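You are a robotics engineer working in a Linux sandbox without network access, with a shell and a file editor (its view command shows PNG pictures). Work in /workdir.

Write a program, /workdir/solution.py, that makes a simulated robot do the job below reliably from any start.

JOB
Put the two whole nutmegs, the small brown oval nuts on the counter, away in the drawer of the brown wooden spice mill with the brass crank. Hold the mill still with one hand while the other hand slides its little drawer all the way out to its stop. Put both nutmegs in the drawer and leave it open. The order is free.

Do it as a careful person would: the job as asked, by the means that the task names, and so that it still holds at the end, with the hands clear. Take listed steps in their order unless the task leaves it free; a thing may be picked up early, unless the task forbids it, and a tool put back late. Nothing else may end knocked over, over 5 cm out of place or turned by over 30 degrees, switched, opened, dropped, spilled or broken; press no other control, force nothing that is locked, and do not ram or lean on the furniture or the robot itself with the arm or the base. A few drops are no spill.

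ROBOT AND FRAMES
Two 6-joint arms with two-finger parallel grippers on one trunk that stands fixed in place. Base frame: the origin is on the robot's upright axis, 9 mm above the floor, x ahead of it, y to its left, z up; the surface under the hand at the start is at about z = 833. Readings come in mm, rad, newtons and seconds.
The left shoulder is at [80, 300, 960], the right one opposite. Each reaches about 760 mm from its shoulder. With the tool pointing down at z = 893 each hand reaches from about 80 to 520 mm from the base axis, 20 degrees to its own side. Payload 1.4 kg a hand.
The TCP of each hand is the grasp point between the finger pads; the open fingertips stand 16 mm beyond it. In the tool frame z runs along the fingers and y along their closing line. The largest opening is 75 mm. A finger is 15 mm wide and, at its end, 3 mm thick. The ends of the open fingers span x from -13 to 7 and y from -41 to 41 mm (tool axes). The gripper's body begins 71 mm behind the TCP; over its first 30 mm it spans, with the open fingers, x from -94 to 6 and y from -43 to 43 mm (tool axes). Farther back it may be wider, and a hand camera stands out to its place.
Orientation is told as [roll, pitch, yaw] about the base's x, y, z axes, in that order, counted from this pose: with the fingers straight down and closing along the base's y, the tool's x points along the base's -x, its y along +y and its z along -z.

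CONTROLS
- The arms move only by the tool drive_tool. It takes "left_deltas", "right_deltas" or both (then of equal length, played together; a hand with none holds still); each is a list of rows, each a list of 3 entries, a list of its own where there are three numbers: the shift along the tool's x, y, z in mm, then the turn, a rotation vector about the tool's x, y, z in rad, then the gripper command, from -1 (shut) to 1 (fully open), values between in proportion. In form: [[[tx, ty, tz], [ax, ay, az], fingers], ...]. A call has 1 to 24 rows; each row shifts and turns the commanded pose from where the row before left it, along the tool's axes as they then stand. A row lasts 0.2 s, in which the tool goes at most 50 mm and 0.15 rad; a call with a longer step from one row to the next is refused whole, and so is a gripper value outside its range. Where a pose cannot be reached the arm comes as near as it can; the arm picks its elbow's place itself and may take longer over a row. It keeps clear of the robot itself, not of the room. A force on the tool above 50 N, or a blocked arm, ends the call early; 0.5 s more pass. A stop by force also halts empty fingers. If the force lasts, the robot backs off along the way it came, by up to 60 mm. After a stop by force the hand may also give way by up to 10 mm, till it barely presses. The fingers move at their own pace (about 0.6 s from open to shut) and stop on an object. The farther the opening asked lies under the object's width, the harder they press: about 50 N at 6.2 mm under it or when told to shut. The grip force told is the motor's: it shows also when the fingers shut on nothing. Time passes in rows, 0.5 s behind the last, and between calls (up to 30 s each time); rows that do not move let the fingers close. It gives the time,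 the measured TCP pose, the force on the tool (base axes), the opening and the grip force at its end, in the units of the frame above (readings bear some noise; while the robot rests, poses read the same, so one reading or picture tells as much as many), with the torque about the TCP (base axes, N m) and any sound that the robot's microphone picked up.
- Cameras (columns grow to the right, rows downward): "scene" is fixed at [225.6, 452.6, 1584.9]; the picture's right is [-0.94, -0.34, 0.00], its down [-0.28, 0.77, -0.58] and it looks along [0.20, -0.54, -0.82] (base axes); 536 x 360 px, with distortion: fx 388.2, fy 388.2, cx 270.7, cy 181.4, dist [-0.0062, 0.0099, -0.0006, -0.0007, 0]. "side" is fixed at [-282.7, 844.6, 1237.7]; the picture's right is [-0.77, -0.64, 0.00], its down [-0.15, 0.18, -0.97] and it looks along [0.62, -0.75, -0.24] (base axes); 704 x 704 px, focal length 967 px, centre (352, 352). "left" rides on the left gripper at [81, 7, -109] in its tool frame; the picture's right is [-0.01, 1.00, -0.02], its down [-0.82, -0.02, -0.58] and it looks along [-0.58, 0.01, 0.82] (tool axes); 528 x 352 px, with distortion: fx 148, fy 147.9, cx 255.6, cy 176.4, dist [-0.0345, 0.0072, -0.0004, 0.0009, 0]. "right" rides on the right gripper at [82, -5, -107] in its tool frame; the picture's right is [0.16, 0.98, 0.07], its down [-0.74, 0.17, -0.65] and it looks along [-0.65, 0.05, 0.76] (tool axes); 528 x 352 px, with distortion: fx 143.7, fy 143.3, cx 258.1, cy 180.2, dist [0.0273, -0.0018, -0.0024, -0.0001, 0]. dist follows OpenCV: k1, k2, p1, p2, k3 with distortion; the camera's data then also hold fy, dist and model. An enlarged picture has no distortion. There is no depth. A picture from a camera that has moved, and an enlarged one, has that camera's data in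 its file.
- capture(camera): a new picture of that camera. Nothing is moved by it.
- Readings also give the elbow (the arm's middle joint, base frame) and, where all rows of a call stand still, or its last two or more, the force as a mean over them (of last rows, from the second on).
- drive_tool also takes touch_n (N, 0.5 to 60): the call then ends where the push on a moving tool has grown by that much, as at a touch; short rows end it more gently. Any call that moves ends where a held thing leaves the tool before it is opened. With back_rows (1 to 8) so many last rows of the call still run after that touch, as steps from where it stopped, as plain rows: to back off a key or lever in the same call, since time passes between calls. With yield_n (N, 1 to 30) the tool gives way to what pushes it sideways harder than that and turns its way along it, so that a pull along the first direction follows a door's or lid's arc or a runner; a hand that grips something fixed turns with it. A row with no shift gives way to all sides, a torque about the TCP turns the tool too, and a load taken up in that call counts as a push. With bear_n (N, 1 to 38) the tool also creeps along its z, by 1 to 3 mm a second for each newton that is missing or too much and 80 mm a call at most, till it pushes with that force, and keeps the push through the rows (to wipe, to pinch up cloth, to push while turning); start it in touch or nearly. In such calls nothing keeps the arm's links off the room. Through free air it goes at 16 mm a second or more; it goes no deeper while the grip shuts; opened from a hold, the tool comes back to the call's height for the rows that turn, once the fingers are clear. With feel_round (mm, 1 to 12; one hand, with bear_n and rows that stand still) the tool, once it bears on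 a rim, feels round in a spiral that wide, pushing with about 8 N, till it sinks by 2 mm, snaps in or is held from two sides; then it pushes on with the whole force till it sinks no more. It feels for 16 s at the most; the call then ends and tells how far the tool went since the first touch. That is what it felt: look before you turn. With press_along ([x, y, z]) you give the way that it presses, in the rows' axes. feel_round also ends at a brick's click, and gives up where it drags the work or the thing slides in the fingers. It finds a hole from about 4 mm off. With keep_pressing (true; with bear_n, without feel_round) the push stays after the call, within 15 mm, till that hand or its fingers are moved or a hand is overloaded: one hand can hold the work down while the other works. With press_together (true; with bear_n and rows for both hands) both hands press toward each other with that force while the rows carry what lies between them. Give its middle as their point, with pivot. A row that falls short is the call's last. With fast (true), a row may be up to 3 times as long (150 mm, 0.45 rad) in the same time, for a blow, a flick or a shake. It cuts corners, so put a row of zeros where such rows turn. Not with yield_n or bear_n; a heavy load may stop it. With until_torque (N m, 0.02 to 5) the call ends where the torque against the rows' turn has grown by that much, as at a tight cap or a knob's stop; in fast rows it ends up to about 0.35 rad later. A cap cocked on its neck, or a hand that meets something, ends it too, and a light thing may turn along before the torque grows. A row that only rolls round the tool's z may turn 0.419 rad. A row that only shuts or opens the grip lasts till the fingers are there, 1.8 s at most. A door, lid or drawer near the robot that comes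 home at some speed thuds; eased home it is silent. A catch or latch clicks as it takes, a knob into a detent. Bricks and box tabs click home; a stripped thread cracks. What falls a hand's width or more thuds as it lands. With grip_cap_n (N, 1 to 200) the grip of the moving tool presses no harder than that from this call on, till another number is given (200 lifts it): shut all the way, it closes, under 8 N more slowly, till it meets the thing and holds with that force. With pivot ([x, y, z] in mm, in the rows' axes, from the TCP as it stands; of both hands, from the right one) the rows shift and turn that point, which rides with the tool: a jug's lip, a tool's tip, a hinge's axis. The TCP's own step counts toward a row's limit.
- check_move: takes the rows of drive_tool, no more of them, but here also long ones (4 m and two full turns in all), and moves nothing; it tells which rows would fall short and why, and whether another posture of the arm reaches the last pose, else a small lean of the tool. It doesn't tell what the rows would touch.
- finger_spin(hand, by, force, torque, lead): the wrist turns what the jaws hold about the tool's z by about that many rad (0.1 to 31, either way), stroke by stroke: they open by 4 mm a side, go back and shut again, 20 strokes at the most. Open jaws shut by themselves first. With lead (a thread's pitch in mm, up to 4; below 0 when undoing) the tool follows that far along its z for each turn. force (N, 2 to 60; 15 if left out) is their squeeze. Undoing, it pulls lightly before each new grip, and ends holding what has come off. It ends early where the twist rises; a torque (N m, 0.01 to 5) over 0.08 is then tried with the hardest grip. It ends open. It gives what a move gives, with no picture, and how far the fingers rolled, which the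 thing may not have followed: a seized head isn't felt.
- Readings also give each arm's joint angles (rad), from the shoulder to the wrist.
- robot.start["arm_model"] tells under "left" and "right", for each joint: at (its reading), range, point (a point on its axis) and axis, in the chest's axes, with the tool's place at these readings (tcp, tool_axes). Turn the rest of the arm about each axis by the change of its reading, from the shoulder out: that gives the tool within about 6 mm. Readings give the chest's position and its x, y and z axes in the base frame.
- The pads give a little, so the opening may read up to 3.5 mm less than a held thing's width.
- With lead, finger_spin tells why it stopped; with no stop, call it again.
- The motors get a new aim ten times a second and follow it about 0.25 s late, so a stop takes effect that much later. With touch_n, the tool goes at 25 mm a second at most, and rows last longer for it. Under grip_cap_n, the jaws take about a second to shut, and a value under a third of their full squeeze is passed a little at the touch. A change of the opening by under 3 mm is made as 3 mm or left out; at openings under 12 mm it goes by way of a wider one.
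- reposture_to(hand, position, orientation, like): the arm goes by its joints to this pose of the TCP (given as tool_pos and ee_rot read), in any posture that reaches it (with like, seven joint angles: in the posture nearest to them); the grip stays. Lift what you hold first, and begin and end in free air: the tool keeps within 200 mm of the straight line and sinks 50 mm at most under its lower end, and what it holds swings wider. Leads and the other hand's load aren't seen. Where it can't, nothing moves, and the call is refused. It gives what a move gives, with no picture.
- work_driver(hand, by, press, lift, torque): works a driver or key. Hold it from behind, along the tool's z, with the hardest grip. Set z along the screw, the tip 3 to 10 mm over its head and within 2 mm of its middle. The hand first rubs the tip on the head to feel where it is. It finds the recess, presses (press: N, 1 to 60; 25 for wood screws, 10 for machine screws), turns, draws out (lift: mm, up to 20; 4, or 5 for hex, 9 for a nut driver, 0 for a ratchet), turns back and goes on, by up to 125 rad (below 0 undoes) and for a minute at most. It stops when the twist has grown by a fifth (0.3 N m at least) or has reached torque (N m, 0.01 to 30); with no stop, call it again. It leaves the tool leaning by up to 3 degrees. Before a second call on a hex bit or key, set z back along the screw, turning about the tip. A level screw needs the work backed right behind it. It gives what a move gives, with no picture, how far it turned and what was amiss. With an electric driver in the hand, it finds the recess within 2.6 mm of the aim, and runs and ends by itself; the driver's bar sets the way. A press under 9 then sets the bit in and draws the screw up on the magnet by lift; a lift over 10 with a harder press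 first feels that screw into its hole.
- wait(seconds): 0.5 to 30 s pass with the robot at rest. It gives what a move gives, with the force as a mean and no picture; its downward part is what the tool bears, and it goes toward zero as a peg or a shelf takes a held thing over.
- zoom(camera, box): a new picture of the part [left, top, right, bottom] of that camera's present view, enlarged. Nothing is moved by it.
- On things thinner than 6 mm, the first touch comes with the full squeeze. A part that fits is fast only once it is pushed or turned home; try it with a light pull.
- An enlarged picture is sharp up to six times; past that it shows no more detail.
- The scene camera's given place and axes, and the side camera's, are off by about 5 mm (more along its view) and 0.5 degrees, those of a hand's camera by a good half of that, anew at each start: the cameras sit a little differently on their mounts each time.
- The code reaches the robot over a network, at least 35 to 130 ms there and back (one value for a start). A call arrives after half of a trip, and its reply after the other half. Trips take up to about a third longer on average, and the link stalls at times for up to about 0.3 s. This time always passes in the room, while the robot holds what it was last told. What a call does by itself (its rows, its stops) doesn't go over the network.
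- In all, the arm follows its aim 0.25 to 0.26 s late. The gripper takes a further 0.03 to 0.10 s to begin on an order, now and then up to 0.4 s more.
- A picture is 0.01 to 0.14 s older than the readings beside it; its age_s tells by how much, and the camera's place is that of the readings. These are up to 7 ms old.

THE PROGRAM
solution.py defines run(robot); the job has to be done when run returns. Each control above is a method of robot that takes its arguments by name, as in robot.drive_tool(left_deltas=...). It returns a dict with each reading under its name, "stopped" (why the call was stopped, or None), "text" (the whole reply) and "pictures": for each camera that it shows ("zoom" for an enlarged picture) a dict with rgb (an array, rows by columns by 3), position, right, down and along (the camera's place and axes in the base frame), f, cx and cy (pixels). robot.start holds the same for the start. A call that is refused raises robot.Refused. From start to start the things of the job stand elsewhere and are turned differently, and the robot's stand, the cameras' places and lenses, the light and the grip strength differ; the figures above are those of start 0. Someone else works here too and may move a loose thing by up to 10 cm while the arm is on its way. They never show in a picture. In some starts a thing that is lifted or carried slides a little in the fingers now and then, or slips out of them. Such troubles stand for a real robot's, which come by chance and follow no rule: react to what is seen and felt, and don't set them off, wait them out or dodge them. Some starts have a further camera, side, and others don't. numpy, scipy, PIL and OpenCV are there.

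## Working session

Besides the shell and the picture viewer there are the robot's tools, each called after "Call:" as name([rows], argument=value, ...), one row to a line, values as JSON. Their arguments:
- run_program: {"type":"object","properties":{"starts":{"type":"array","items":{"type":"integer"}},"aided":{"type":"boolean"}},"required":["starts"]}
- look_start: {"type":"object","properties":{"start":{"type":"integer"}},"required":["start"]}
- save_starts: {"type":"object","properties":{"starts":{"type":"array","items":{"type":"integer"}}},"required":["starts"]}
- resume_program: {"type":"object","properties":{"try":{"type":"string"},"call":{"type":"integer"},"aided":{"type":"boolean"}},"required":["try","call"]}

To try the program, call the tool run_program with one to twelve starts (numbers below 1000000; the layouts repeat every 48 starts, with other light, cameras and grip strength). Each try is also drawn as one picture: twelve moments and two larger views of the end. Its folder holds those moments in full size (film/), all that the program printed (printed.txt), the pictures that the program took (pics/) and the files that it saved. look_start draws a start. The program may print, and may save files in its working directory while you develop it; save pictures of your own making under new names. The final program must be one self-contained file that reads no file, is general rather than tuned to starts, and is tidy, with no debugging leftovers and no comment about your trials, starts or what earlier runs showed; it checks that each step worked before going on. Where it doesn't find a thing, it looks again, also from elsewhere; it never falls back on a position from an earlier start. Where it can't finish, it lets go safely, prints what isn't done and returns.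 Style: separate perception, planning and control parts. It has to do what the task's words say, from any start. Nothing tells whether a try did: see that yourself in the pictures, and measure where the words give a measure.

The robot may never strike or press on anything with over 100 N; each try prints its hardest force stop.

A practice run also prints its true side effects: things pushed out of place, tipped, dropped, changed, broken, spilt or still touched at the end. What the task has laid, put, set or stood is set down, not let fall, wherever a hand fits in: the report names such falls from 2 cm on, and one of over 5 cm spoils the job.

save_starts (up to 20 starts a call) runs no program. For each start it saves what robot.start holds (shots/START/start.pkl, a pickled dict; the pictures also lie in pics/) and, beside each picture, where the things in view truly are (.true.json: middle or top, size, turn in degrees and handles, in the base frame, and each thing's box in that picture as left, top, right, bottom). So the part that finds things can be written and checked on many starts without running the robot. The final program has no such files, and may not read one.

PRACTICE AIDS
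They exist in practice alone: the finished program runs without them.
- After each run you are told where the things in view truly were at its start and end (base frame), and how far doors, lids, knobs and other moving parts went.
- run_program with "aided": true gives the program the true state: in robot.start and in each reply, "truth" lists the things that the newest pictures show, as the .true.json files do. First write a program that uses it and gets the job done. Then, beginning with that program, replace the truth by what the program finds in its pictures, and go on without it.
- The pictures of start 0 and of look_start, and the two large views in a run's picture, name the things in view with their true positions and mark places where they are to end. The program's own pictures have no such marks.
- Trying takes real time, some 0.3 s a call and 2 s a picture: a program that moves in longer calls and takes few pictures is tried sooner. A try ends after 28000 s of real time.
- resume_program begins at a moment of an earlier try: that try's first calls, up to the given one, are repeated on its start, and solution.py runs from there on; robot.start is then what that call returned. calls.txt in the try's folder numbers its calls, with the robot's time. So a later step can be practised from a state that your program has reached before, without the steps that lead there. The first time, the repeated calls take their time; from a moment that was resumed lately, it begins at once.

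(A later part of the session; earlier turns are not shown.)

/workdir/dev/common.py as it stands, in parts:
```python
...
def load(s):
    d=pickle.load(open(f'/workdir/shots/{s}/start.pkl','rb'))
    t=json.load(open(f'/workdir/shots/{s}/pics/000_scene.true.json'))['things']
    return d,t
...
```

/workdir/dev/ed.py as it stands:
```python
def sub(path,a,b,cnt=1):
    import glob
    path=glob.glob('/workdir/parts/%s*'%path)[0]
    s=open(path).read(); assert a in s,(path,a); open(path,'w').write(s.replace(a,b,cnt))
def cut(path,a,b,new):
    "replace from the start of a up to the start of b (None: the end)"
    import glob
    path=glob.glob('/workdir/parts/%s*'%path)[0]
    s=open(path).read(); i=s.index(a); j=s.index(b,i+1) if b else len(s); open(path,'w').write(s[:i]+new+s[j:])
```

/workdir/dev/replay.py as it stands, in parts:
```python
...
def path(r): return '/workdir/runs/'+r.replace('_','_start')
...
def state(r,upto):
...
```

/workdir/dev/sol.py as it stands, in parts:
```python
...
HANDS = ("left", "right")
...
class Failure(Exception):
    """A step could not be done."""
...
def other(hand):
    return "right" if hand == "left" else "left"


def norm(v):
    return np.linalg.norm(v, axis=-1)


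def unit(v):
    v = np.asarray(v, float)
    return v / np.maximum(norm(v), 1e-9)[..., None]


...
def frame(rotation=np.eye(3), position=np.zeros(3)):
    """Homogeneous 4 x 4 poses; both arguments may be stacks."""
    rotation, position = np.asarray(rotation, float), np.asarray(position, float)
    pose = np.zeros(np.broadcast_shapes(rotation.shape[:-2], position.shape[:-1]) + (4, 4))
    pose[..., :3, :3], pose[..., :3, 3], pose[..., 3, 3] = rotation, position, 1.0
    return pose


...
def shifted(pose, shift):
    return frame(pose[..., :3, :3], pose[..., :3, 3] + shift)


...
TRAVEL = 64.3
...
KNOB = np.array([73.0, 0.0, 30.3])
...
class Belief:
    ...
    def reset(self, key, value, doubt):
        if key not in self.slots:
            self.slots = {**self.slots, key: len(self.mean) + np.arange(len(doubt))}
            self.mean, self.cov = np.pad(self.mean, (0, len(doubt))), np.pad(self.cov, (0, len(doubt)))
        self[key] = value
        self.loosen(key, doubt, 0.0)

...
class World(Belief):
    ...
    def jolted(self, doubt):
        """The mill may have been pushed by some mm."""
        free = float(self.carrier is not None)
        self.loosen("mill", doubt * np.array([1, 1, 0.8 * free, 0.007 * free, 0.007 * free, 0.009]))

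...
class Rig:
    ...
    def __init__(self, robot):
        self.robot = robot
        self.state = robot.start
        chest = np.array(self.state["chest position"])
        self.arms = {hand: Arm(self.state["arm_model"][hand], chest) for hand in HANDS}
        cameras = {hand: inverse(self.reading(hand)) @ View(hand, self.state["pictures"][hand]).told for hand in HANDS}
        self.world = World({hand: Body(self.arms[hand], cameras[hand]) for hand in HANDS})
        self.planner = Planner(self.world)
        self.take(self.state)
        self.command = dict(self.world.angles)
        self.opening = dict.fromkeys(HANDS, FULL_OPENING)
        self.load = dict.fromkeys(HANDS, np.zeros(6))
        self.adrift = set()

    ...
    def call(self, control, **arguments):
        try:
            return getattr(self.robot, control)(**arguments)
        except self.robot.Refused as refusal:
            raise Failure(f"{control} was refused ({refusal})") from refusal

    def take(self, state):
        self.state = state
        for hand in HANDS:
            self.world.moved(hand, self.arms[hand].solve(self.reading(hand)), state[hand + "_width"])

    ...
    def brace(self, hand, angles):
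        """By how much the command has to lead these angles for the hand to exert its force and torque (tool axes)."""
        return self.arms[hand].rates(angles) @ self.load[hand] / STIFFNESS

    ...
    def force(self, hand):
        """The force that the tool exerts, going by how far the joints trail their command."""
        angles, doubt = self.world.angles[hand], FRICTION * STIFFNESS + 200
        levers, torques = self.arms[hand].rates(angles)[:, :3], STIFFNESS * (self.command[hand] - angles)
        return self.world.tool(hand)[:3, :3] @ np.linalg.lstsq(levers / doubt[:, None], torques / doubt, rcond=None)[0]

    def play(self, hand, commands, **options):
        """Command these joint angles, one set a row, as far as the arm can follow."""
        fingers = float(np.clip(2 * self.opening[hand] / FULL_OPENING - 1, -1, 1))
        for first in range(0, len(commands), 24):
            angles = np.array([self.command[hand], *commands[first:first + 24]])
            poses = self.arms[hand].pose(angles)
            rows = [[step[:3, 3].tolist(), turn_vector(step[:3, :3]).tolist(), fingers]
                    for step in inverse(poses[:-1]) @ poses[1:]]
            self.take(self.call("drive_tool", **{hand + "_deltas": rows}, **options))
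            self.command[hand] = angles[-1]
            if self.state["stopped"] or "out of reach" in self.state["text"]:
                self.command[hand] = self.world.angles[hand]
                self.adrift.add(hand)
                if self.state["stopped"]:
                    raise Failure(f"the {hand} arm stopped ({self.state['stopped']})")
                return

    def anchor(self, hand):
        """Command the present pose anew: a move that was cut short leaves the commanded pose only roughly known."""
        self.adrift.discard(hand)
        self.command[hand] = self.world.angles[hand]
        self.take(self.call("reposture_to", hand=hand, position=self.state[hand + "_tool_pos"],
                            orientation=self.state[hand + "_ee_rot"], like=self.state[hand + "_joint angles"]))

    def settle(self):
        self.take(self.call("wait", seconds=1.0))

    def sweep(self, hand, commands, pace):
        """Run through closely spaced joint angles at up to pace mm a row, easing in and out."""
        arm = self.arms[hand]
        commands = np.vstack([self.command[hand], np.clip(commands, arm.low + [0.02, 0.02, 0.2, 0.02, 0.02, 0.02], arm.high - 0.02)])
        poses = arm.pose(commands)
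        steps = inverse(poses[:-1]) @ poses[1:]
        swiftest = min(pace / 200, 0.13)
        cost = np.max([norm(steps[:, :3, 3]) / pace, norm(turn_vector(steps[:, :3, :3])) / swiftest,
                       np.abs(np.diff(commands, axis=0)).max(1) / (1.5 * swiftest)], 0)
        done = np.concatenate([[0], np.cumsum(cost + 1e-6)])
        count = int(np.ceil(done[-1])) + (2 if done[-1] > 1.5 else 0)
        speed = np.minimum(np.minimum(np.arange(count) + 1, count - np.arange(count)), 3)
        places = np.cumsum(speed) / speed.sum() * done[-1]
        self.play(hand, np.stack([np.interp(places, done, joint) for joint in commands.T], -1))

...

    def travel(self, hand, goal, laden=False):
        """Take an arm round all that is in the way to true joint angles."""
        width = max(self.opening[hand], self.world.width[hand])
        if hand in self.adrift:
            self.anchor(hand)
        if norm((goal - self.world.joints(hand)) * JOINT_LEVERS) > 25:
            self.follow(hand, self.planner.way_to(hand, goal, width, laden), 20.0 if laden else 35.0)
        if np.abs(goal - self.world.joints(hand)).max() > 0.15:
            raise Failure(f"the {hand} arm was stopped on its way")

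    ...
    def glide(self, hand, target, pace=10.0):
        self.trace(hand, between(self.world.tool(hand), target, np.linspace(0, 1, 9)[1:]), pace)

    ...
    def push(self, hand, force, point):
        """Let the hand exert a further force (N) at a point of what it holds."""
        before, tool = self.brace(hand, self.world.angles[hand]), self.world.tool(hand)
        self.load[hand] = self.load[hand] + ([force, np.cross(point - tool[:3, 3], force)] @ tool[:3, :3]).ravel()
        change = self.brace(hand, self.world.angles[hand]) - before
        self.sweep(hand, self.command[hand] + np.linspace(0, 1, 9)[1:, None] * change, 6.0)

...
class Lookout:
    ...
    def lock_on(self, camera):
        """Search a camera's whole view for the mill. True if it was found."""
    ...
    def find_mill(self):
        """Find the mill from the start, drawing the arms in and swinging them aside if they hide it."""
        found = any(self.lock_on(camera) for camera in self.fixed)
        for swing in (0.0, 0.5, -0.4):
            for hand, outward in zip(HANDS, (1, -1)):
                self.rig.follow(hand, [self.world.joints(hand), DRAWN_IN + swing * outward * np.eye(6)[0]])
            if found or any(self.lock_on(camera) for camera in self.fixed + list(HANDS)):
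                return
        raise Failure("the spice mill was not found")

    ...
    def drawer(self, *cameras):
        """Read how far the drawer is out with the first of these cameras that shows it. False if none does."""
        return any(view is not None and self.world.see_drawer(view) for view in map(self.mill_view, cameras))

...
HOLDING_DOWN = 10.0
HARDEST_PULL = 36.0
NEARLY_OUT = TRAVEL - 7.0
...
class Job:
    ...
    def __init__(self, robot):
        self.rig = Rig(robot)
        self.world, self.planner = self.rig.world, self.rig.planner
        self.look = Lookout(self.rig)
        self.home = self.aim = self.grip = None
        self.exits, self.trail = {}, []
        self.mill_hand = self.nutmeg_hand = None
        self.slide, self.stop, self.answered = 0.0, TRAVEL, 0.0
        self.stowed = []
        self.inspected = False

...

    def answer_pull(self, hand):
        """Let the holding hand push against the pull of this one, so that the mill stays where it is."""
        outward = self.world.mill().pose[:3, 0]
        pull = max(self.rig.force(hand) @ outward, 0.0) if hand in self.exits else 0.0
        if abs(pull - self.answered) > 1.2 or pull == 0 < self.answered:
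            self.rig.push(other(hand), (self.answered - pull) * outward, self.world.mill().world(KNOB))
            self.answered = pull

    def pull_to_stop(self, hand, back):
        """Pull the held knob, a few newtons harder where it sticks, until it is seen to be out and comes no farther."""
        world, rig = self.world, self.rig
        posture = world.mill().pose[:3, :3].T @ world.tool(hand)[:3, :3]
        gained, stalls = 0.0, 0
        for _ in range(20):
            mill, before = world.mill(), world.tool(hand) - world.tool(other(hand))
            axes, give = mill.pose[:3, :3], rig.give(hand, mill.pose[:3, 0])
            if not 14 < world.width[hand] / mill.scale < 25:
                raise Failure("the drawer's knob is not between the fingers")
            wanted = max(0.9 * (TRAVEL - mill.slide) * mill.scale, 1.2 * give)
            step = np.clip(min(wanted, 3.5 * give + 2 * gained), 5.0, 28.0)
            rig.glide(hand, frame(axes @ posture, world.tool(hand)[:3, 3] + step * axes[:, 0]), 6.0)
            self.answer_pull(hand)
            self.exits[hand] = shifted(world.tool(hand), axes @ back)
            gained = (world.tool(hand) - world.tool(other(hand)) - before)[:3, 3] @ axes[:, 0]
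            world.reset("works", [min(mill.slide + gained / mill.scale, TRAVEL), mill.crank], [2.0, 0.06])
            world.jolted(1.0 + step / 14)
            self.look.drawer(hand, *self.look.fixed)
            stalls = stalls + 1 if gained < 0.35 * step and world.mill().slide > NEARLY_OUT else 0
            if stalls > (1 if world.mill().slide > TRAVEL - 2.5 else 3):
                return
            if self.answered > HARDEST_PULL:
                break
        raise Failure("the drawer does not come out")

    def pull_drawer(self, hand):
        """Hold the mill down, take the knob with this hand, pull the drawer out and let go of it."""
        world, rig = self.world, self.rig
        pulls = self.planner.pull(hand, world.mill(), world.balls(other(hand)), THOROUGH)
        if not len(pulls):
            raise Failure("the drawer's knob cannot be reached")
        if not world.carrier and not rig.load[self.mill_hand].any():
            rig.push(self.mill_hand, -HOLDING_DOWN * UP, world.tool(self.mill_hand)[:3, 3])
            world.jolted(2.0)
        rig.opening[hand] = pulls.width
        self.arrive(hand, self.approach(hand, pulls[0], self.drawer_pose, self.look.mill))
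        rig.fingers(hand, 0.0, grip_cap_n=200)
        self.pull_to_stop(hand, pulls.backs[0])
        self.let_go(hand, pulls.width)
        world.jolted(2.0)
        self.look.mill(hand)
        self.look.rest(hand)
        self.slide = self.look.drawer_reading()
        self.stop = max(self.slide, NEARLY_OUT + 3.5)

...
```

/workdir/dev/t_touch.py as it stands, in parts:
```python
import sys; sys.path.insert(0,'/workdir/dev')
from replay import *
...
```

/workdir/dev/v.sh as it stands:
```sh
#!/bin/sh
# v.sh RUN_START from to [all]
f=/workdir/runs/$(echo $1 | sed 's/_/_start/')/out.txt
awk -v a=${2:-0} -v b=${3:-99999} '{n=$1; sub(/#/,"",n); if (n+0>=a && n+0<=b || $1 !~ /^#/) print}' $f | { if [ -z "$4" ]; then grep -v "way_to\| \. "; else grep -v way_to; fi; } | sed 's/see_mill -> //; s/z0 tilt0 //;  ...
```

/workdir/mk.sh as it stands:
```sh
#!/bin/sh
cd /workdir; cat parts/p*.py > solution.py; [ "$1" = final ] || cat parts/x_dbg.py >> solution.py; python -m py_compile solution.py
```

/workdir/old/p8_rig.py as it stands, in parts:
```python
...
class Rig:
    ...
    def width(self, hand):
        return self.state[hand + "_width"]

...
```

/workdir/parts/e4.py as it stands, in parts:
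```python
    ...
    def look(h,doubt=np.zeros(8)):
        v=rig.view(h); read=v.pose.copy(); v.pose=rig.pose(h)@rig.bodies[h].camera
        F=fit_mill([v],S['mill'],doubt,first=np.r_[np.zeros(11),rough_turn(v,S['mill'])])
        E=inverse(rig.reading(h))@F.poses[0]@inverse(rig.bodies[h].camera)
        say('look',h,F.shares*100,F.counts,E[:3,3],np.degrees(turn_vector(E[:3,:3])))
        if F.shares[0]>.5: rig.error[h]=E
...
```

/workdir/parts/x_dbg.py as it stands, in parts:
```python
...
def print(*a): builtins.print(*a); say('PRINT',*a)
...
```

```bash
cd /workdir && dev/v.sh 016_110 140 260 | grep -v "see_drawer\|scene\|side " | head -70; cat > /tmp/a.py <<'E'
import pickle,sys,numpy as np
np.set_printoptions(precision=1,suppress=True)
for r in sys.argv[1:]:
    L=pickle.load(open(f'/workdir/runs/{r}/log.pkl','rb'))
    for i,(n,k,R) in enumerate(L):
        if R.get('stopped'):
            print(r,i,R['stopped'])
            for j in range(i-2,i+3):
                n,k,R=L[j]
                if 'left_tool_pos' in R: print('  ',j,n,[x for x in k],[len(v) for v in k.values() if isinstance(v,list)],R['t'],R['left_tool_pos'],R['left_width'],R['left_contact_force'],R['right_tool_pos'],R['right_width'])
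E
python /tmp/a.py 016_start110 016_start99
```

```text
 #140 right 143/0.83 z50 tilt3 slide 62.5 @294,415,-1 [5.9 5 0.9] (foot 1026 tilt 2) drawer 74/74 crank -5/360 
 #142 answer_pull -> 11.7 
 #143 right 147/0.81 z50 tilt4 slide 61.2 @291,416,-2 [5.9 6.8 1] yaw1 (foot 1024 tilt 3) drawer 74/74 crank -5/360 
 #143 right 148/0.80 z49 tilt4 slide 56.1 [6 6.2 0.7] yaw1 (foot 1024 tilt 3) drawer 74/74 crank -5/360 
 #145 answer_pull -> 15.6 
 #146 right 142/0.76 z50 tilt5 slide 56.0 @286,418,-3 [6.9 7.8 2.6] yaw1 (foot 1020 tilt 4) drawer 74/74 crank -5/360 
 #148 answer_pull -> 18.7 
 #149 right 141/0.74 z49 tilt7 slide 55.1 @280,419,-4 [8.3 10.5 3.1] yaw2 (foot 1016 tilt 6) drawer 74/74 crank -5/360 
 #151 ! l n5 t212 [278.1 355.8 1142] F [-0.3 -1.1 -6.2] w 6.7 57 stops so far: 1 | stopped in row 5 (left hand): the arm was blocked; the commanded pose is now the measured one
#151 PRINT Setback: the left arm stopped (stopped in row 5 (left hand): the arm was blocked; the commanded pose is now the measured one).
#151 recover 
 #153 ! r n5 t215 [261.1 256.9 1049.3] F [-0.6 0.9 -0.9] w 22.1 56 stops so far: 1
 #154 ! l n5 t217 [277.2 365.4 1143.3] F [1.2 -3 -5.8] w 7.2 57 stops so far: 1
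 #154 answer_pull -> 21.1 
 #155 ! r n5 t218 [259.1 261.7 1048.5] F [-0.5 -3.3 -2.9] w 22.1 57 stops so far: 1
 #156 ! l n4 t220 [276.8 367 1144] F [0.4 -1.7 -6.7] w 7.2 56 stops so far: 1
 #156 answer_pull -> 19.3 
 #157 ! r n5 t222 [257.6 267.9 1047.4] F [-0.5 -0.5 -0.6] w 22.1 56 stops so far: 1
 #158 ! l n4 t223 [275.9 367.8 1143.7] F [-0.7 1 -9.3] w 7.0 56 stops so far: 1
 #158 answer_pull -> 17.5 
 #159 ! r n6 t225 [254.8 277.4 1043.8] F [-1.3 -5.2 -0.4] w 22.1 56 stops so far: 1
 #159 answer_pull -> 17.5 
 #160 ! r n8 t227 [247.2 297.6 1038.7] F [-0.5 -11.2 -2.5] w 22.1 57 stops so far: 1
 #161 ! l n2 t228 [268.9 369.5 1141] F [-1.6 -0.4 -9.8] w 6.2 57 stops so far: 1
 #161 answer_pull -> 19.2 
 #162 ! r n3 t230 [226.4 307.9 1041.3] F [-1 -4.1 -1] w 31.9 0 stops so far: 1
 #163 ! r n13 t233 [263 220.3 1074.6] F [1.7 1.3 -0.5] w 31.9 0 stops so far: 1
 #164 ! r n2 t234 [260.9 214.2 1080.4] F [1 3.3 -0.6] w 31.9 0 stops so far: 1
 #164 6.2 mm 1.4 
 #165 ! l n19 t238 [278.6 298.5 1117.9] F [-4 -0.3 -18.7] w 5.3 56 stops so far: 1
 #165 answer_pull -> 0.0 
 #168 left 175/0.74 z-9 tilt22 slide 54.7 [3.5 0.5 -0.4] yaw3 (foot 937 tilt 22) drawer 20/74 crank -5/360 
 #169 right 204/0.89 z-9 tilt22 slide 52.6 [3.4 0.7 -0.4] yaw3 (foot 937 tilt 22) drawer 20/74 crank -5/360 
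 #170 ! r n23 t245 [301.8 -291 998.2] F [2.9 0.8 3.5] w 31.9 0 stops so far: 1
#170 PRINT Setback: the right arm was stopped on its way.
#170 recover 
 #174 left 193/0.72 186/0.69 z-9 tilt21 slide 52.8 [2.7 0.4 -0] yaw3 (foot 937 tilt 22) drawer 20/74 crank -5/360 
 #175 ! r n1 t249 [301.3 -291.8 997.6] F [2.6 0.8 2] w 31.9 0 stops so far: 1
#175 PRINT Setback: the right arm was stopped on its way.
#175 recover 
 #179 left 189/0.71 187/0.70 z-9 tilt21 slide 52.9 [2.3 0.5 0.4] yaw3 (foot 937 tilt 22) drawer 20/74 crank -5/360 
 #180 ! r n1 t253 [300.3 -291.6 997.5] F [-0.4 0.3 -0.5] w 31.9 0 stops so far: 1
#180 PRINT Setback: the right arm was stopped on its way.
#180 recover 
 #184 left 184/0.69 186/0.69 z-9 tilt20 slide 52.9 [2.1 0.4 0.7] yaw3 (foot 937 tilt 22) drawer 20/74 crank -5/360 
 #185 ! r n1 t257 [300.3 -291.3 997.5] F [0.1 0.3 0.6] w 31.9 0 stops so far: 1
#185 PRINT Setback: the right arm was stopped on its way.
#185 recover 
 #189 left 184/0.68 182/0.68 z-9 tilt21 slide 53.0 [3.2 1.3 -0.1] yaw3 (foot 937 tilt 21) drawer 20/74 crank -5/360 
 #190 ! r n1 t261 [300.3 -291.3 997.5] F [-0.3 -0.5 -0.7] w 31.9 0 stops so far: 1
#190 PRINT Setback: the right arm was stopped on its way.
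#190 recover 
 #194 left 191/0.71 188/0.70 z-9 tilt21 slide 53.0 [2.8 0.9 0.3] yaw3 (foot 937 tilt 21) drawer 20/74 crank -5/360 
 #195 ! r n1 t265 [300.3 -291.3 997.5] F [0.3 -0.2 0] w 31.9 0 stops so far: 1
#195 PRINT Setback: the right arm was stopped on its way.
#195 recover 
 #199 left 178/0.67 182/0.67 z-9 tilt20 slide 52.9 [2.3 0.4 0.6] yaw3 (foot 937 tilt 21) drawer 20/74 crank -4/360 
 #200 ! r n1 t269 [300.3 -291.3 997.5] F [0.3 -0.4 -0.6] w 31.9 0 stops so far: 1
#200 PRINT Setback: the right arm was stopped on its way.
#200 park_mill 
 #200 parking -> l m-0.9 n2 d419 t19 
 #200 take_mill 
 #200 carry_mill 
 #200 lift_mill 
 #201 ! l n18 t273 [258.7 231.4 1147.9] F [1.5 1.8 -13.1] w 4.8 57 stops so far: 1
 #201 37.8 mm 6.1 
 #202 left 190/0.69 189/0.69 z18 tilt8 slide 52.9 @261,265,-16 [5 -1 0.2] (foot 987 tilt 7) drawer 20/74 crank -4/360 
 #205 ! l n8 t277 [275.6 220.7 1174.1] F [1.3 6.2 -19.9] w 2.9 57 stops so far: 1
 #205 43.6 mm 10.0 
 #206 left 179/0.68 179/0.68 z36 tilt8 slide 52.9 @282,256,-18 [5.5 1 0.9] yaw1 (foot 1002 tilt 8) drawer 20/74 crank -4/360 
016_start110 42 stopped in row 6 (left hand): the held thing left the tool; the commanded pose is now the measured one
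   41 drive_tool ['left_deltas'] [22] 74.6 [299.9, 672.7, 1130.5] 4.8 [3.4, 5.9, -6.5] [222.8, -331.2, 1030.0] 0.0
   42 drive_tool ['left_deltas'] [10] 76.7 [312.7, 688.7, 1245.5] 0.0 [0.0, 0.5, 0.9] [223.0, -330.9, 1030.1] 0.0
   43 wait ['seconds'] [] 78.3 [312.7, 688.8, 1245.6] 0.0 [0.0, -0.2, 0.7] [223.0, -331.0, 1030.0] 0.0
016_start110 151 stopped in row 5 (left hand): the arm was blocked; the commanded pose is now the measured one
   150 drive_tool ['right_deltas'] [4] 210.1 [280.2, 385.1, 1170.0] 8.4 [-4.8, -14.6, -14.7] [271.4, 251.0, 1069.1] 21.8
   151 drive_tool ['left_deltas'] [5] 211.9 [278.1, 355.8, 1142.0] 6.7 [-0.3, -1.1, -6.2] [262.8, 256.1, 1049.3] 22.1
   152 wait ['seconds'] [] 213.5 [278.3, 356.8, 1142.2] 6.7 [0.3, -0.3, -6.1] [262.7, 256.0, 1049.3] 22.1
   153 drive_tool ['right_deltas'] [5] 215.2 [278.1, 357.5, 1142.5] 6.7 [0.2, -1.5, -6.3] [261.1, 256.9, 1049.3] 22.1
016_start99 59 stopped in row 8 (left hand): the held thing left the tool; the commanded pose is now the measured one
   57 drive_tool ['left_deltas'] [8] 90.9 [397.4, 487.8, 1137.7] 4.8 [3.1, 1.2, -8.5] [221.7, -264.7, 1029.6] 0.0
   58 drive_tool ['left_deltas'] [1] 91.7 [395.9, 488.5, 1137.6] 4.8 [1.7, -0.7, -11.5] [221.7, -264.7, 1029.6] 0.0
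   59 drive_tool ['left_deltas'] [8] 93.8 [416.8, 450.7, 1234.7] 0.0 [-0.4, 0.8, -0.5] [221.7, -264.7, 1029.6] 0.0
   60 wait ['seconds'] [] 95.4 [416.5, 450.8, 1234.5] 0.0 [-1.1, 0.8, -0.4] [221.7, -264.3, 1029.6] 0.0
```

```bash
cd /workdir && cat > /tmp/a.py <<'E'
import pickle,sys,numpy as np
np.set_printoptions(precision=1,suppress=True)
for r in sys.argv[1:]:
    L=pickle.load(open(f'/workdir/runs/{r}/log.pkl','rb'))
    for i,(n,k,R) in enumerate(L):
        if n=='reposture_to':
            h=k['hand']
            print(r,i,h,k['position'],'->',R[h+'_tool_pos'],R['t'], R['text'][:100].replace('\n',' | '))
E
python /tmp/a.py 016_start110 016_start99 016_start103 016_start114 016_start115 015_start*  2>&1 | tail
```

```text
016_start110 248 left [310.2, 651.5, 1220.3] -> [311.0, 653.1, 1214.7] 342.3 t: 342.3 | left_tool_pos: [311.0, 653.1, 1214.7] | left_ee_rot: [0.728, -0.396, -0.032] | left_contact_for
016_start99 69 left [406.5, 428.9, 1281.5] -> [406.2, 429.1, 1282.1] 102.0 t: 102.0 | left_tool_pos: [406.2, 429.1, 1282.1] | left_ee_rot: [1.084, -0.574, -0.988] | left_contact_for
016_start103 161 left [431.7, -103.6, 938.5] -> [430.6, -103.4, 937.3] 186.4 t: 186.4 | left_tool_pos: [430.6, -103.4, 937.3] | left_ee_rot: [-0.331, -0.572, -0.227] | left_contact_fo
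016_start114 15 left [223.8, 298.7, 1025.9] -> [223.8, 298.3, 1025.8] 13.2 t: 13.2 | left_tool_pos: [223.8, 298.3, 1025.8] | left_ee_rot: [0.0, -0.245, 0.002] | left_contact_force: 
016_start115 260 right [613.2, -301.3, 1136.4] -> [613.3, -301.5, 1136.3] 316.2 t: 316.2 | left_tool_pos: [208.6, 323.2, 1023.4] | left_ee_rot: [-0.023, -0.226, 0.248] | left_contact_for
Traceback (most recent call last):
  File "/tmp/a.py", line 4, in <module>
    L=pickle.load(open(f'/workdir/runs/{r}/log.pkl','rb'))
                  ~~~~^^^^^^^^^^^^^^^^^^^^^^^^^^^^^^^^^^^
FileNotFoundError: [Errno 2] No such file or directory: '/workdir/runs/015_start*/log.pkl'
```

```bash
cd /workdir && cp -r parts old/parts_016 && cat > /tmp/e.py <<'E'
import sys; sys.path.insert(0,'/workdir/dev')
from ed import *
sub('p8','self.adrift = set()','self.adrift = set(HANDS)')
cut('p8','            if self.state["stopped"] or "out of reach"','    def sweep','''            if self.state["stopped"]:
                self.command, self.adrift = dict(self.world.angles), set(HANDS)
                raise Failure(self.state["stopped"])
            if "out of reach" in self.state["text"]:
                self.command[hand] = self.world.angles[hand]
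                self.adrift.add(hand)
                return

    def anchor(self, hand):
        """Command the present pose anew: a move that was cut short leaves the commanded pose only roughly known."""
        self.adrift.discard(hand)
        self.load[hand] = self.load[hand] * (self.world.width[hand] > 1)
        angles = self.world.angles[hand] + self.brace(hand, self.world.angles[hand])
        pose = self.arms[hand].pose(angles)
        orientation = Rotation.from_matrix(pose[:3, :3] * [-1, 1, -1]).as_euler("xyz")
        self.take(self.call("reposture_to", hand=hand, position=pose[:3, 3].tolist(), orientation=orientation.tolist(),
                            like=self.state[hand + "_joint angles"]))
        self.command[hand] = angles

    def settle(self):
        """Let the arms come to rest, and take command of those that were stopped."""
        self.take(self.call("wait", seconds=1.0))
        for hand in sorted(self.adrift):
            self.anchor(hand)

''')
sub('p8','''> 0.15:
            raise''','''> 0.15:
            self.adrift.add(hand)
            raise''')
sub('p9a','''        found = any(self.lock_on(camera) for camera in self.fixed)
''','''        found = any(self.lock_on(camera) for camera in self.fixed)
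        for hand in HANDS:
            self.rig.draw_back(hand)
''')
sub('p8','''    def travel(self''','''    def draw_back(self, hand):
        """Bring an outstretched hand level towards the trunk, out from under whatever may be above it."""
        tool, base = self.world.tool(hand), self.arms[hand].base
        if norm((tool[:3, 3] - base)[:2]) > 220:
            self.glide(hand, shifted(tool, 60 * unit((base * [1, 0.5, 0] - tool[:3, 3]) * [1, 1, 0])), 25.0)

    def travel(self''')
cut('p9b','    def answer_pull','    def pull_drawer','''    def answer_pull(self, hand):
        """Let the holding hand push against the pull of this one, so that the mill stays where it is."""
        outward = self.world.mill().pose[:3, 0]
        borne = 0.0 if self.world.carrier else FOOTING
        pull = max(self.rig.force(hand) @ outward - borne, 0.0) if hand in self.exits else 0.0
        if abs(pull - self.answered) > 1.2 or pull == 0 < self.answered:
            self.rig.push(other(hand), (self.answered - pull) * outward, self.world.mill().world(KNOB))
            self.answered = pull

    def pull_to_stop(self, hand, back):
        """Pull the held knob till it bears clearly more than it took to slide; the more, the less it is seen to be out."""
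        world, rig = self.world, self.rig
        posture = world.mill().pose[:3, :3].T @ world.tool(hand)[:3, :3]
        gained = 0.0
        for _ in range(24):
            mill, before = world.mill(), world.tool(hand) - world.tool(other(hand))
            axes, give = mill.pose[:3, :3], rig.give(hand, mill.pose[:3, 0])
            if not 14 < world.width[hand] / mill.scale < 25:
                raise Failure("the drawer's knob is not between the fingers")
            wanted = max(0.9 * (TRAVEL - mill.slide) * mill.scale, 1.2 * give)
            step = np.clip(min(wanted, 3.5 * give + 2 * gained), 5.0, 28.0)
            rig.glide(hand, frame(axes @ posture, world.tool(hand)[:3, 3] + step * axes[:, 0]), 6.0)
            pull = rig.force(hand) @ axes[:, 0]
            self.answer_pull(hand)
            self.exits[hand] = shifted(world.tool(hand), axes @ back)
            gained = (world.tool(hand) - world.tool(other(hand)) - before)[:3, 3] @ axes[:, 0]
            world.reset("works", [min(mill.slide + gained / mill.scale, TRAVEL), mill.crank], [2.0, 0.06])
            world.jolted(1.0 + step / 14)
            self.look.drawer(hand, *self.look.fixed)
            short = max(TRAVEL - 2.5 - world.mill().slide, 0.0)
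            if gained > 8 and short > 0:
                self.drags.append(pull)
            elif pull > min(1.2 * np.median(self.drags or [3.0]) + 2.0 + short, HARDEST_PULL):
                return

''')
sub('p9b','HARDEST_PULL = 36.0','FOOTING = 3.0\nHARDEST_PULL = 36.0')
sub('p9b','''        self.stowed = []
''','''        self.drags, self.stowed = [], []
''')
E
python /tmp/e.py && ./mk.sh && cat dev/t_touch.py && python dev/ev.py 016_113 && python dev/ev.py 016_118; sed -n '/^def drop_grasps/,/^$/p' parts/p6_path.py
```

```text
import sys; sys.path.insert(0,'/workdir/dev')
from replay import *
np.set_printoptions(precision=0,suppress=True,linewidth=170)
r,n=sys.argv[1].split(':'); n=int(n); job=state(r,n-1); from sol import *
name,kw,R=pickle.load(open(path(r)+'/log.pkl','rb'))[n]; h='left' if 'left_deltas' in kw else 'right'
w=job.world; arm=w.bodies[h].arm; pose=arm.pose(job.rig.command[h]); m=w.mill()
for row in kw[h+'_deltas']:
    pose=pose@frame(turn(row[1]),row[0]); q=arm.solve(pose)+w[h,'joints']; c,rad=w.bodies[h].balls(q,w.width[h]); d=m.distance(c)-rad; k=d.argmin()
    print(arm.pose(q)[:3,3],np.degrees(q),'mill %.0f ball %d'%(d[k],k),m.local(c[k]),'room %.0f'%(job.planner.room.distance(c)-rad).min())
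print(R[h+'_tool_pos'],pose[:3,3])
016_113 L17: survey5 take32 pull46(drawer 67) rel84 pick89 set105(fall 11) pick123 set137(drawer -2, fall 30) | #164 END t 226.8 cpu 38
016_118 L22: survey5 pick29 set42(fall 2) take52 pull64(drawer 64) rel104 pick109 set125(fall 1) pick140 set154(drawer -3, fall 18) take171 pull183 BACK184 BACK193 rel198 survey208 take216 pull227(drawer 3) rel259 | #183 Setback: the right arm finds no free way. #192 Setback: the right arm finds no free way. #275 END t 373.8 cpu 74
def drop_grasps(scale, body):
    """Holding a nutmeg low in the open drawer, on either side of its middle."""
    poses = slanted(np.arange(24, 91, 8.0), np.arange(60, 301, 12.0), np.arange(0, 360, 20.0)) @ frame(position=-IN_HAND)
    out, aside, fall = grid([78.0, 90.0], [-12.0, 0.0, 12.0], [6.0, 16.0, 30.0])
    spots = scale * np.stack([out, aside, np.full_like(out, DRAWER_FLOOR + NUTMEG)], -1) + fall[:, None] * UP
    merit = np.repeat(-0.15 * (fall > 10) - 1.5 * (fall > 20) - 0.2 * (aside == 0), len(poses))
    poses = shifted(poses, spots[:, None]).reshape(-1, 4, 4)
    grasps = Grasps(poses, 58 * scale * unit(UP - 0.3 * poses[:, :3, 2]), merit, 20 * scale + 9)
    return grasps.clear_of(Mill(frame(), scale, TRAVEL), body, laden=True)
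```

```bash
cd /workdir && sed -n '/^@dataclass/,$p' parts/p6_path.py; cat parts/p2_shapes.py
```

```text
@dataclass
class Grasps:
    """Tool poses in the axes of a thing, the ways back to where their approaches begin, their merits, and the opening."""
    poses: np.ndarray
    backs: np.ndarray
    merit: np.ndarray
    width: float

    def __getitem__(self, which):
        return Grasps(self.poses[which], self.backs[which], self.merit[which], self.width)

    def __len__(self):
        return len(self.merit)

    def best(self):
        """The highest merit, makeshifts aside."""
        return self.merit[self.merit > MAKESHIFT].max(initial=-np.inf)

    def before(self, share=1.0):
        return shifted(self.poses, share * self.backs)

    def rated(self, gain, usable):
        """The usable ones with their merit raised, best first."""
        better = replace(self, merit=self.merit + gain)[usable]
        return better[np.argsort(-better.merit)]

    def spread(self, count, apart):
        """So many of the best, leaving out makeshifts and those that are turned nearly as a better one."""
        left, chosen = np.argsort(-self.merit)[:np.sum(self.merit > MAKESHIFT)], []
        while len(left) and len(chosen) < count:
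            chosen.append(left[0])
            left = left[np.sum(self.poses[left, :3, :3] * self.poses[left[0], :3, :3], (1, 2)) < 1 + 2 * np.cos(apart)]
        return self[np.array(chosen, int)]

    def clear_of(self, mill, body, touching=(), laden=False):
        """Those whose approach keeps hand and nutmeg off mill and counter; the fingers may touch the parts named."""
        centres, radii = body.hand(self.width)
        fingers = 2 * len(FINGER)
        radii = radii + np.where(np.arange(len(radii)) < fingers, 1.5 + 0.05 * np.maximum(-centres[:, 2], 0), 5.0)
        if laden:
            centres, radii = np.vstack([centres, IN_HAND]), np.append(radii, 13.5 * mill.scale)
        room = np.full(len(self), np.inf)
        for some in np.array_split(np.arange(len(self)), len(self) // 2000 + 1):
            room[some[(apply(self.poses[some], centres)[..., 2] - radii).min(1) <= 0]] = 0.0
            for share in (0.0, 0.3, 0.65, 1.0):
                some = some[room[some] > 0]
                points = apply(self[some].before(share), centres)
                spare = np.hstack([mill.distance(points[:, :fingers], touching), mill.distance(points[:, fingers:])])
                room[some] = np.minimum(room[some], (spare - radii).min(1))
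        return self.rated(ramp(room, 0, 6) - 1, room > 0)


def slanted(slopes, bearings, rolls):
    """Tool poses at the origin that point down by these angles (degrees), along these bearings, with these rolls."""
    slope, toward, roll = np.radians(grid(slopes, bearings, rolls))
    along = np.cos(slope)[:, None] * heading(toward) - np.sin(slope)[:, None] * UP
    return tool_frame(np.zeros(3), along, heading(toward + np.pi / 2)) @ frame(turn(roll[:, None] * UP))


def rim_grasps(scale, body):
    """Pinching the hopper's wall, one finger inside."""
    around, lean, side = grid(np.radians(np.arange(0, 360, 6.0)), np.radians(np.arange(-60, 61, 10.0)), [1, -1])
    outward = heading(around)
    down = -np.cos(HOPPER_SLOPE) * UP - np.sin(HOPPER_SLOPE) * outward
    normal = np.cos(HOPPER_SLOPE) * outward - np.sin(HOPPER_SLOPE) * UP
    tangent = np.cross(UP, outward)
    poses = tool_frame(np.zeros(3), np.cos(lean)[:, None] * down + np.sin(lean)[:, None] * tangent, side[:, None] * normal)
    pad = apply(poses, fill_in(np.array(PAD), 1.0, 2.0))
    depth, aside = np.sum(pad * down[:, None], -1), np.sum(pad * tangent[:, None], -1)
    sink = 21.0 * scale - depth.max(1)
    aside[depth + sink[:, None] < 0] = np.nan
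    low, high = np.nanmin(aside, 1), np.nanmax(aside, 1)
    hopper = MILL["hopper"]
    rim = scale * (hopper.radii[1] * outward + (hopper.foot[2] + hopper.length) * UP)
    middle = (low + high) / 2 + 4.5 * np.sin(lean)
    poses = shifted(poses, rim - 3.0 * normal + sink[:, None] * down - middle[:, None] * tangent)
    grasps = Grasps(poses, -55.0 * down, -0.4 * lean ** 2, 26.0)[high - low < 46 * scale]
    return grasps.clear_of(Mill(frame(), scale), body, ("hopper",))


def knob_grasps(scale, body):
    """Pinching the drawer's knob across its rim."""
    poses = slanted(np.arange(15, 91, 6.0), np.arange(60, 301, 8.0), np.arange(0, 360, 6.0))
    poses = poses[np.abs(poses[:, 0, 1]) < 0.12]
    poses = shifted(poses @ frame(position=[2, 0, -6]), scale * KNOB)
    closing = poses[:, :3, 1]
    backs = [0.5, 0, 0.6] - 0.5 * poses[:, :3, 2]
    backs = 45 * unit(backs - closing * np.sum(backs * closing, -1, keepdims=True))
    grasps = Grasps(poses, backs, -2 * np.abs(closing[:, 0]) - 0.4 * closing[:, 2] ** 2, 20 * scale + 16)
    return grasps.clear_of(Mill(frame(), scale), body, ("knob",))


def pick_grasps(scale, body):
    """Pinching a nutmeg whose middle is at the origin, as deep between the pads as the counter allows."""
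    slopes = np.concatenate([np.arange(22.5, 50, 2.5), np.arange(50, 91, 8.0)])
    poses = slanted(slopes, np.arange(0, 360, 10.0), np.arange(0, 360, 10.0))
    radius, rise = NUTMEG * scale, np.abs(poses[:, 2, :3])
    inside = (radius - (radius + 3) * rise[:, 1]) / (rise[:, 0] + rise[:, 2])
    corner = np.where(poses[:, 2, :1] < 0, PAD[3], PAD[2])
    held = corner + np.clip(IN_HAND - corner, -inside[:, None], inside[:, None])
    poses = poses @ frame(position=-held)
    centres, radii = body.hand(2 * radius)
    spare = (apply(poses, centres[radii > 3])[..., 2] + radius - radii[radii > 3]).min(1)
    merit = 1.5 * ramp(inside, 1.0, 6) + 0.5 * ramp(spare, 2, 12) - 2.0 - rise[:, 1] - 0.4 * (1 - rise[:, 2])
    backs = 60 * unit(UP - 0.5 * poses[:, :3, 2])
    merit -= 0.4 * ramp(unit((poses @ body.camera)[:, :3, 3] + backs)[:, 2], 0.75, 0.35)
    return Grasps(poses, backs, merit, 20 * scale + 22)[(inside > 1.0) & (spare > 2)]


def drop_grasps(scale, body):
    """Holding a nutmeg low in the open drawer, on either side of its middle."""
    poses = slanted(np.arange(24, 91, 8.0), np.arange(60, 301, 12.0), np.arange(0, 360, 20.0)) @ frame(position=-IN_HAND)
    out, aside, fall = grid([78.0, 90.0], [-12.0, 0.0, 12.0], [6.0, 16.0, 30.0])
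    spots = scale * np.stack([out, aside, np.full_like(out, DRAWER_FLOOR + NUTMEG)], -1) + fall[:, None] * UP
    merit = np.repeat(-0.15 * (fall > 10) - 1.5 * (fall > 20) - 0.2 * (aside == 0), len(poses))
    poses = shifted(poses, spots[:, None]).reshape(-1, 4, 4)
    grasps = Grasps(poses, 58 * scale * unit(UP - 0.3 * poses[:, :3, 2]), merit, 20 * scale + 9)
    return grasps.clear_of(Mill(frame(), scale, TRAVEL), body, laden=True)

# ----------------------------------------------------------------------------------------------
# Shapes of the mill and of the robot
# ----------------------------------------------------------------------------------------------

@dataclass
class Block:
    """A box with rounded edges."""
    low: tuple
    high: tuple
    edge: float = 1.0

    def corners(self):
        ends = np.array([np.add(self.low, self.edge), np.subtract(self.high, self.edge)])
        return np.array([[x, y, z] for x in ends[:, 0] for y in ends[:, 1] for z in ends[:, 2]])

    def distance(self, points):
        beyond = np.maximum(np.subtract(self.low, points), np.subtract(points, self.high)) + self.edge
        return norm(np.maximum(beyond, 0)) + np.minimum(beyond.max(-1), 0) - self.edge


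@dataclass
class Cone:
    """A cut cone with rounded edges that runs from its foot along one of the axes."""
    foot: tuple
    axis: int
    length: float
    radii: tuple
    edge: float = 1.0

    def corners(self):
        ring = np.roll(heading(np.arange(32) * np.pi / 16), self.axis + 1, -1)
        ends = (self.edge, self.length - self.edge)
        return np.concatenate([self.foot + np.eye(3)[self.axis] * end + (radius - self.edge) * ring
                               for end, radius in zip(ends, self.radii)])

    def distance(self, points):
        local = np.roll(np.subtract(points, self.foot), -self.axis - 1, -1)
        slope = (self.radii[1] - self.radii[0]) / self.length
        radius = self.radii[0] + slope * np.clip(local[..., 2], 0, self.length)
        beyond = np.stack([(norm(local[..., :2]) - radius) / np.hypot(1, slope),
                           np.maximum(-local[..., 2], local[..., 2] - self.length)], -1)
        return norm(np.maximum(beyond, 0)) + np.minimum(beyond.max(-1), 0)


# The mill at its nominal size, in its own axes: x out along the drawer, z up from its foot.
MILL = {
    "plinth": Block((-60, -60, 0), (60, 60, 9), 3.1),
    "case": Block((-50.7, -50.7, 6), (50.7, 50.7, 82)),
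    "lid": Block((-55.4, -55.4, 79), (55.4, 55.4, 88), 3.5),
    "hopper": Cone((0, 0, 88), 2, 37.8, (22.3, 42.3), 0.7),
    "post": Block((-45.4, -2.7, 120), (-40.4, 2.7, 141.3)),
    "bar": Block((-45.4, -2.7, 136.7), (0, 2.7, 141.3)),
    "hub": Cone((0, 0, 144), 2, 12.3, (11, 11), 1.5),
    "crank": Block((-6, 0, 149.4), (6, 65, 155.6), 1.5),
    "handle": Cone((0, 65, 155.6), 2, 34.4, (10.9, 12.8), 2.0),
    "front": Block((49, -41, 10), (55.4, 41, 50.2), 1.5),
    "tray": Block((-32, -37, 11), (50, 37, 46)),
    "stem": Cone((54, 0, 30.3), 0, 15, (4.7, 4.7), 0.5),
    "knob": Cone((68, 0, 30.3), 0, 9.7, (10, 10), 3.0),
}
HOLLOWS = {"hopper": Cone((0, 0, 100), 2, 76, (27, 67)), "tray": Block((-30, -34, 15), (46, 34, 120))}
TRAVEL = 64.3
HOPPER_SLOPE = np.radians(28)
KNOB = np.array([73.0, 0.0, 30.3])
DRAWER_FLOOR = 16.0
NUTMEG = 9.3
NOMINAL_COUNTER = 843.0
COUNTER_HEIGHTS = (840.0, 885.0, 930.0, 975.0)
DRAWER = ("front", "stem", "knob", "tray")
CRANK = ("crank", "handle")
WOOD = ("plinth", "case", "lid", "handle", "front", "tray")


@dataclass(frozen=True)
class Mill:
    """The mill's pose, its size against the nominal one, how far (nominal mm) its drawer is out, and its crank's angle."""
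    pose: np.ndarray
    scale: float
    slide: float = 0.0
    crank: float = 0.0

    def world(self, points):
        return apply(self.pose, self.scale * np.asarray(points, float))

    def local(self, points):
        return (points - self.pose[:3, 3]) @ self.pose[:3, :3] / self.scale

    def seat(self, name):
        """The pose of a part in the mill's own axes."""
        if name in CRANK:
            return frame(turn(self.crank * UP))
        return frame(position=[self.slide if name in DRAWER else 0.0, 0.0, 0.0])

    def distance(self, points, skip=()):
        """Distance (mm) of points from the mill; hopper and drawer are hollow."""
        local = self.local(points)
        nearest = Block((-70, -65, 0), (78 + self.slide, 78, 190), 0.0).distance(local)
        close = nearest < 70
        found = np.full(close.sum(), np.inf)
        for name, part in MILL.items():
            if name not in skip:
                within = apply(inverse(self.seat(name)), local[close])
                solid = part.distance(within)
                if name in HOLLOWS:
                    solid = np.maximum(solid, -HOLLOWS[name].distance(within))
                found = np.minimum(found, solid)
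        nearest[close] = found
        return nearest * self.scale

    def bulk(self):
        """Centres, in the axes of its pose, and radii of balls that stand for the mill."""
        spheres = self.scale * np.array(balls([-42, 0, 42], [-42, 0, 42], [18, 66], 24.0) + balls(0, 0, 118, 46.0)
                                        + balls(0, 65, 172, 20.0) + balls(40 + self.slide, [-24, 24], 30, 22.0)
                                        + balls(68 + self.slide, 0, 30, 12.0))
        return spheres[:, :3], spheres[:, 3]


def balls(xs, ys, zs, radius):
    return [(x, y, z, radius) for x in np.atleast_1d(xs) for y in np.atleast_1d(ys) for z in np.atleast_1d(zs)]


# Balls (x, y, z, radius) that fill a finger (y from its pad), the rest of the hand, and the wrist link.
FINGER = np.array(balls([-4, 4], 2, 14, 2.0) + balls([-11, -4, 4], 2.5, 6, 2.5) + balls([-19, -8, 3], 3, -3, 3.0)
                  + balls([-28, -13, 2], 4.5, -13, 4.5) + balls([-38, -19, 0], 7.5, -24, 6.0)
                  + balls([-55, -37, -19, -2], 10.5, -37, 8.0) + balls([-84, -64, -44, -24, -4], 13.5, -54, 11.0))
PALM = np.array(balls([-83, -57, -31, -5], [-32, -11, 11, 32], -75, 13.0) + balls(-82, 0, -96, 16.0)
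                + balls(-44, 0, [-105, -135, -165], 31.0) + balls([0, 20, 40, 60], 0, -122, 9.0))
WRIST = np.array(balls([-45, -62], 0, 0, 35.0) + balls(-42, 0, -35, 32.0) + balls(0, [-20, 20], [-74, -48], 34.0))
FULL_OPENING = 75.0
DRAWN_IN = np.array([0.0, -0.45, 1.72, 1.62, 0.0, 0.0])
# The outline of a finger's pad, and where a nutmeg sits between the pads.
PAD = [(-94.0, 0, -60), (-20, 0, 0), (-6, 0, 16), (6, 0, 16), (6, 0, -60)]
IN_HAND = np.array([-1.0, 0.0, 7.5])
# The inner and the outer edge of a finger as its camera sees them.
FINGER_LINES = ([(-2, -0.5, 15), (-14, 0.1, 7), (-32, 1.6, -10), (-50, 3.6, -25)],
                [(6, 3.0, 13), (6, 5.0, 2), (6, 6.7, -9), (6, 13.4, -26), (6, 20.8, -43)])


class Body:
    """The shape of one arm with its hand and camera, as balls."""

    def __init__(self, arm, camera):
        self.arm = arm
        self.camera = camera
        self.palm = np.vstack([PALM, [*apply(camera, [0, 0, -12]), 12.0]])

    def hand(self, width):
        """Centres, in the tool's axes, and radii of the hand's balls; the fingers come first."""
        finger = FINGER + [0, width / 2, 0, 0]
        both = np.vstack([finger, finger * [1, -1, 1, 1], self.palm])
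        return both[:, :3], both[:, 3]

    def balls(self, q, width):
        """Centres, in the base frame, and radii of all balls at these joint angles."""
        joints, wrist, tool = self.arm.chain(q)
        shoulder, elbow, end = (joints[..., k, None, :] for k in range(3))
        side = heading(np.asarray(q)[..., 0, None] + np.pi / 2)
        knuckle = elbow + 58 * np.cross(unit(end - elbow), side) + 14 * unit(end - elbow)
        shares = np.linspace(0, 1, 7)[:-1, None]
        centres, radii = self.hand(width)
        return (np.concatenate([apply(tool, centres), apply(wrist, WRIST[:, :3]), knuckle + shares * (end - knuckle),
                                elbow + shares * (shoulder - elbow)], -2),
                np.concatenate([radii, WRIST[:, 3], [52, 44, 38, 36, 36, 36], [52, 42, 40, 40, 40, 40]]))
```

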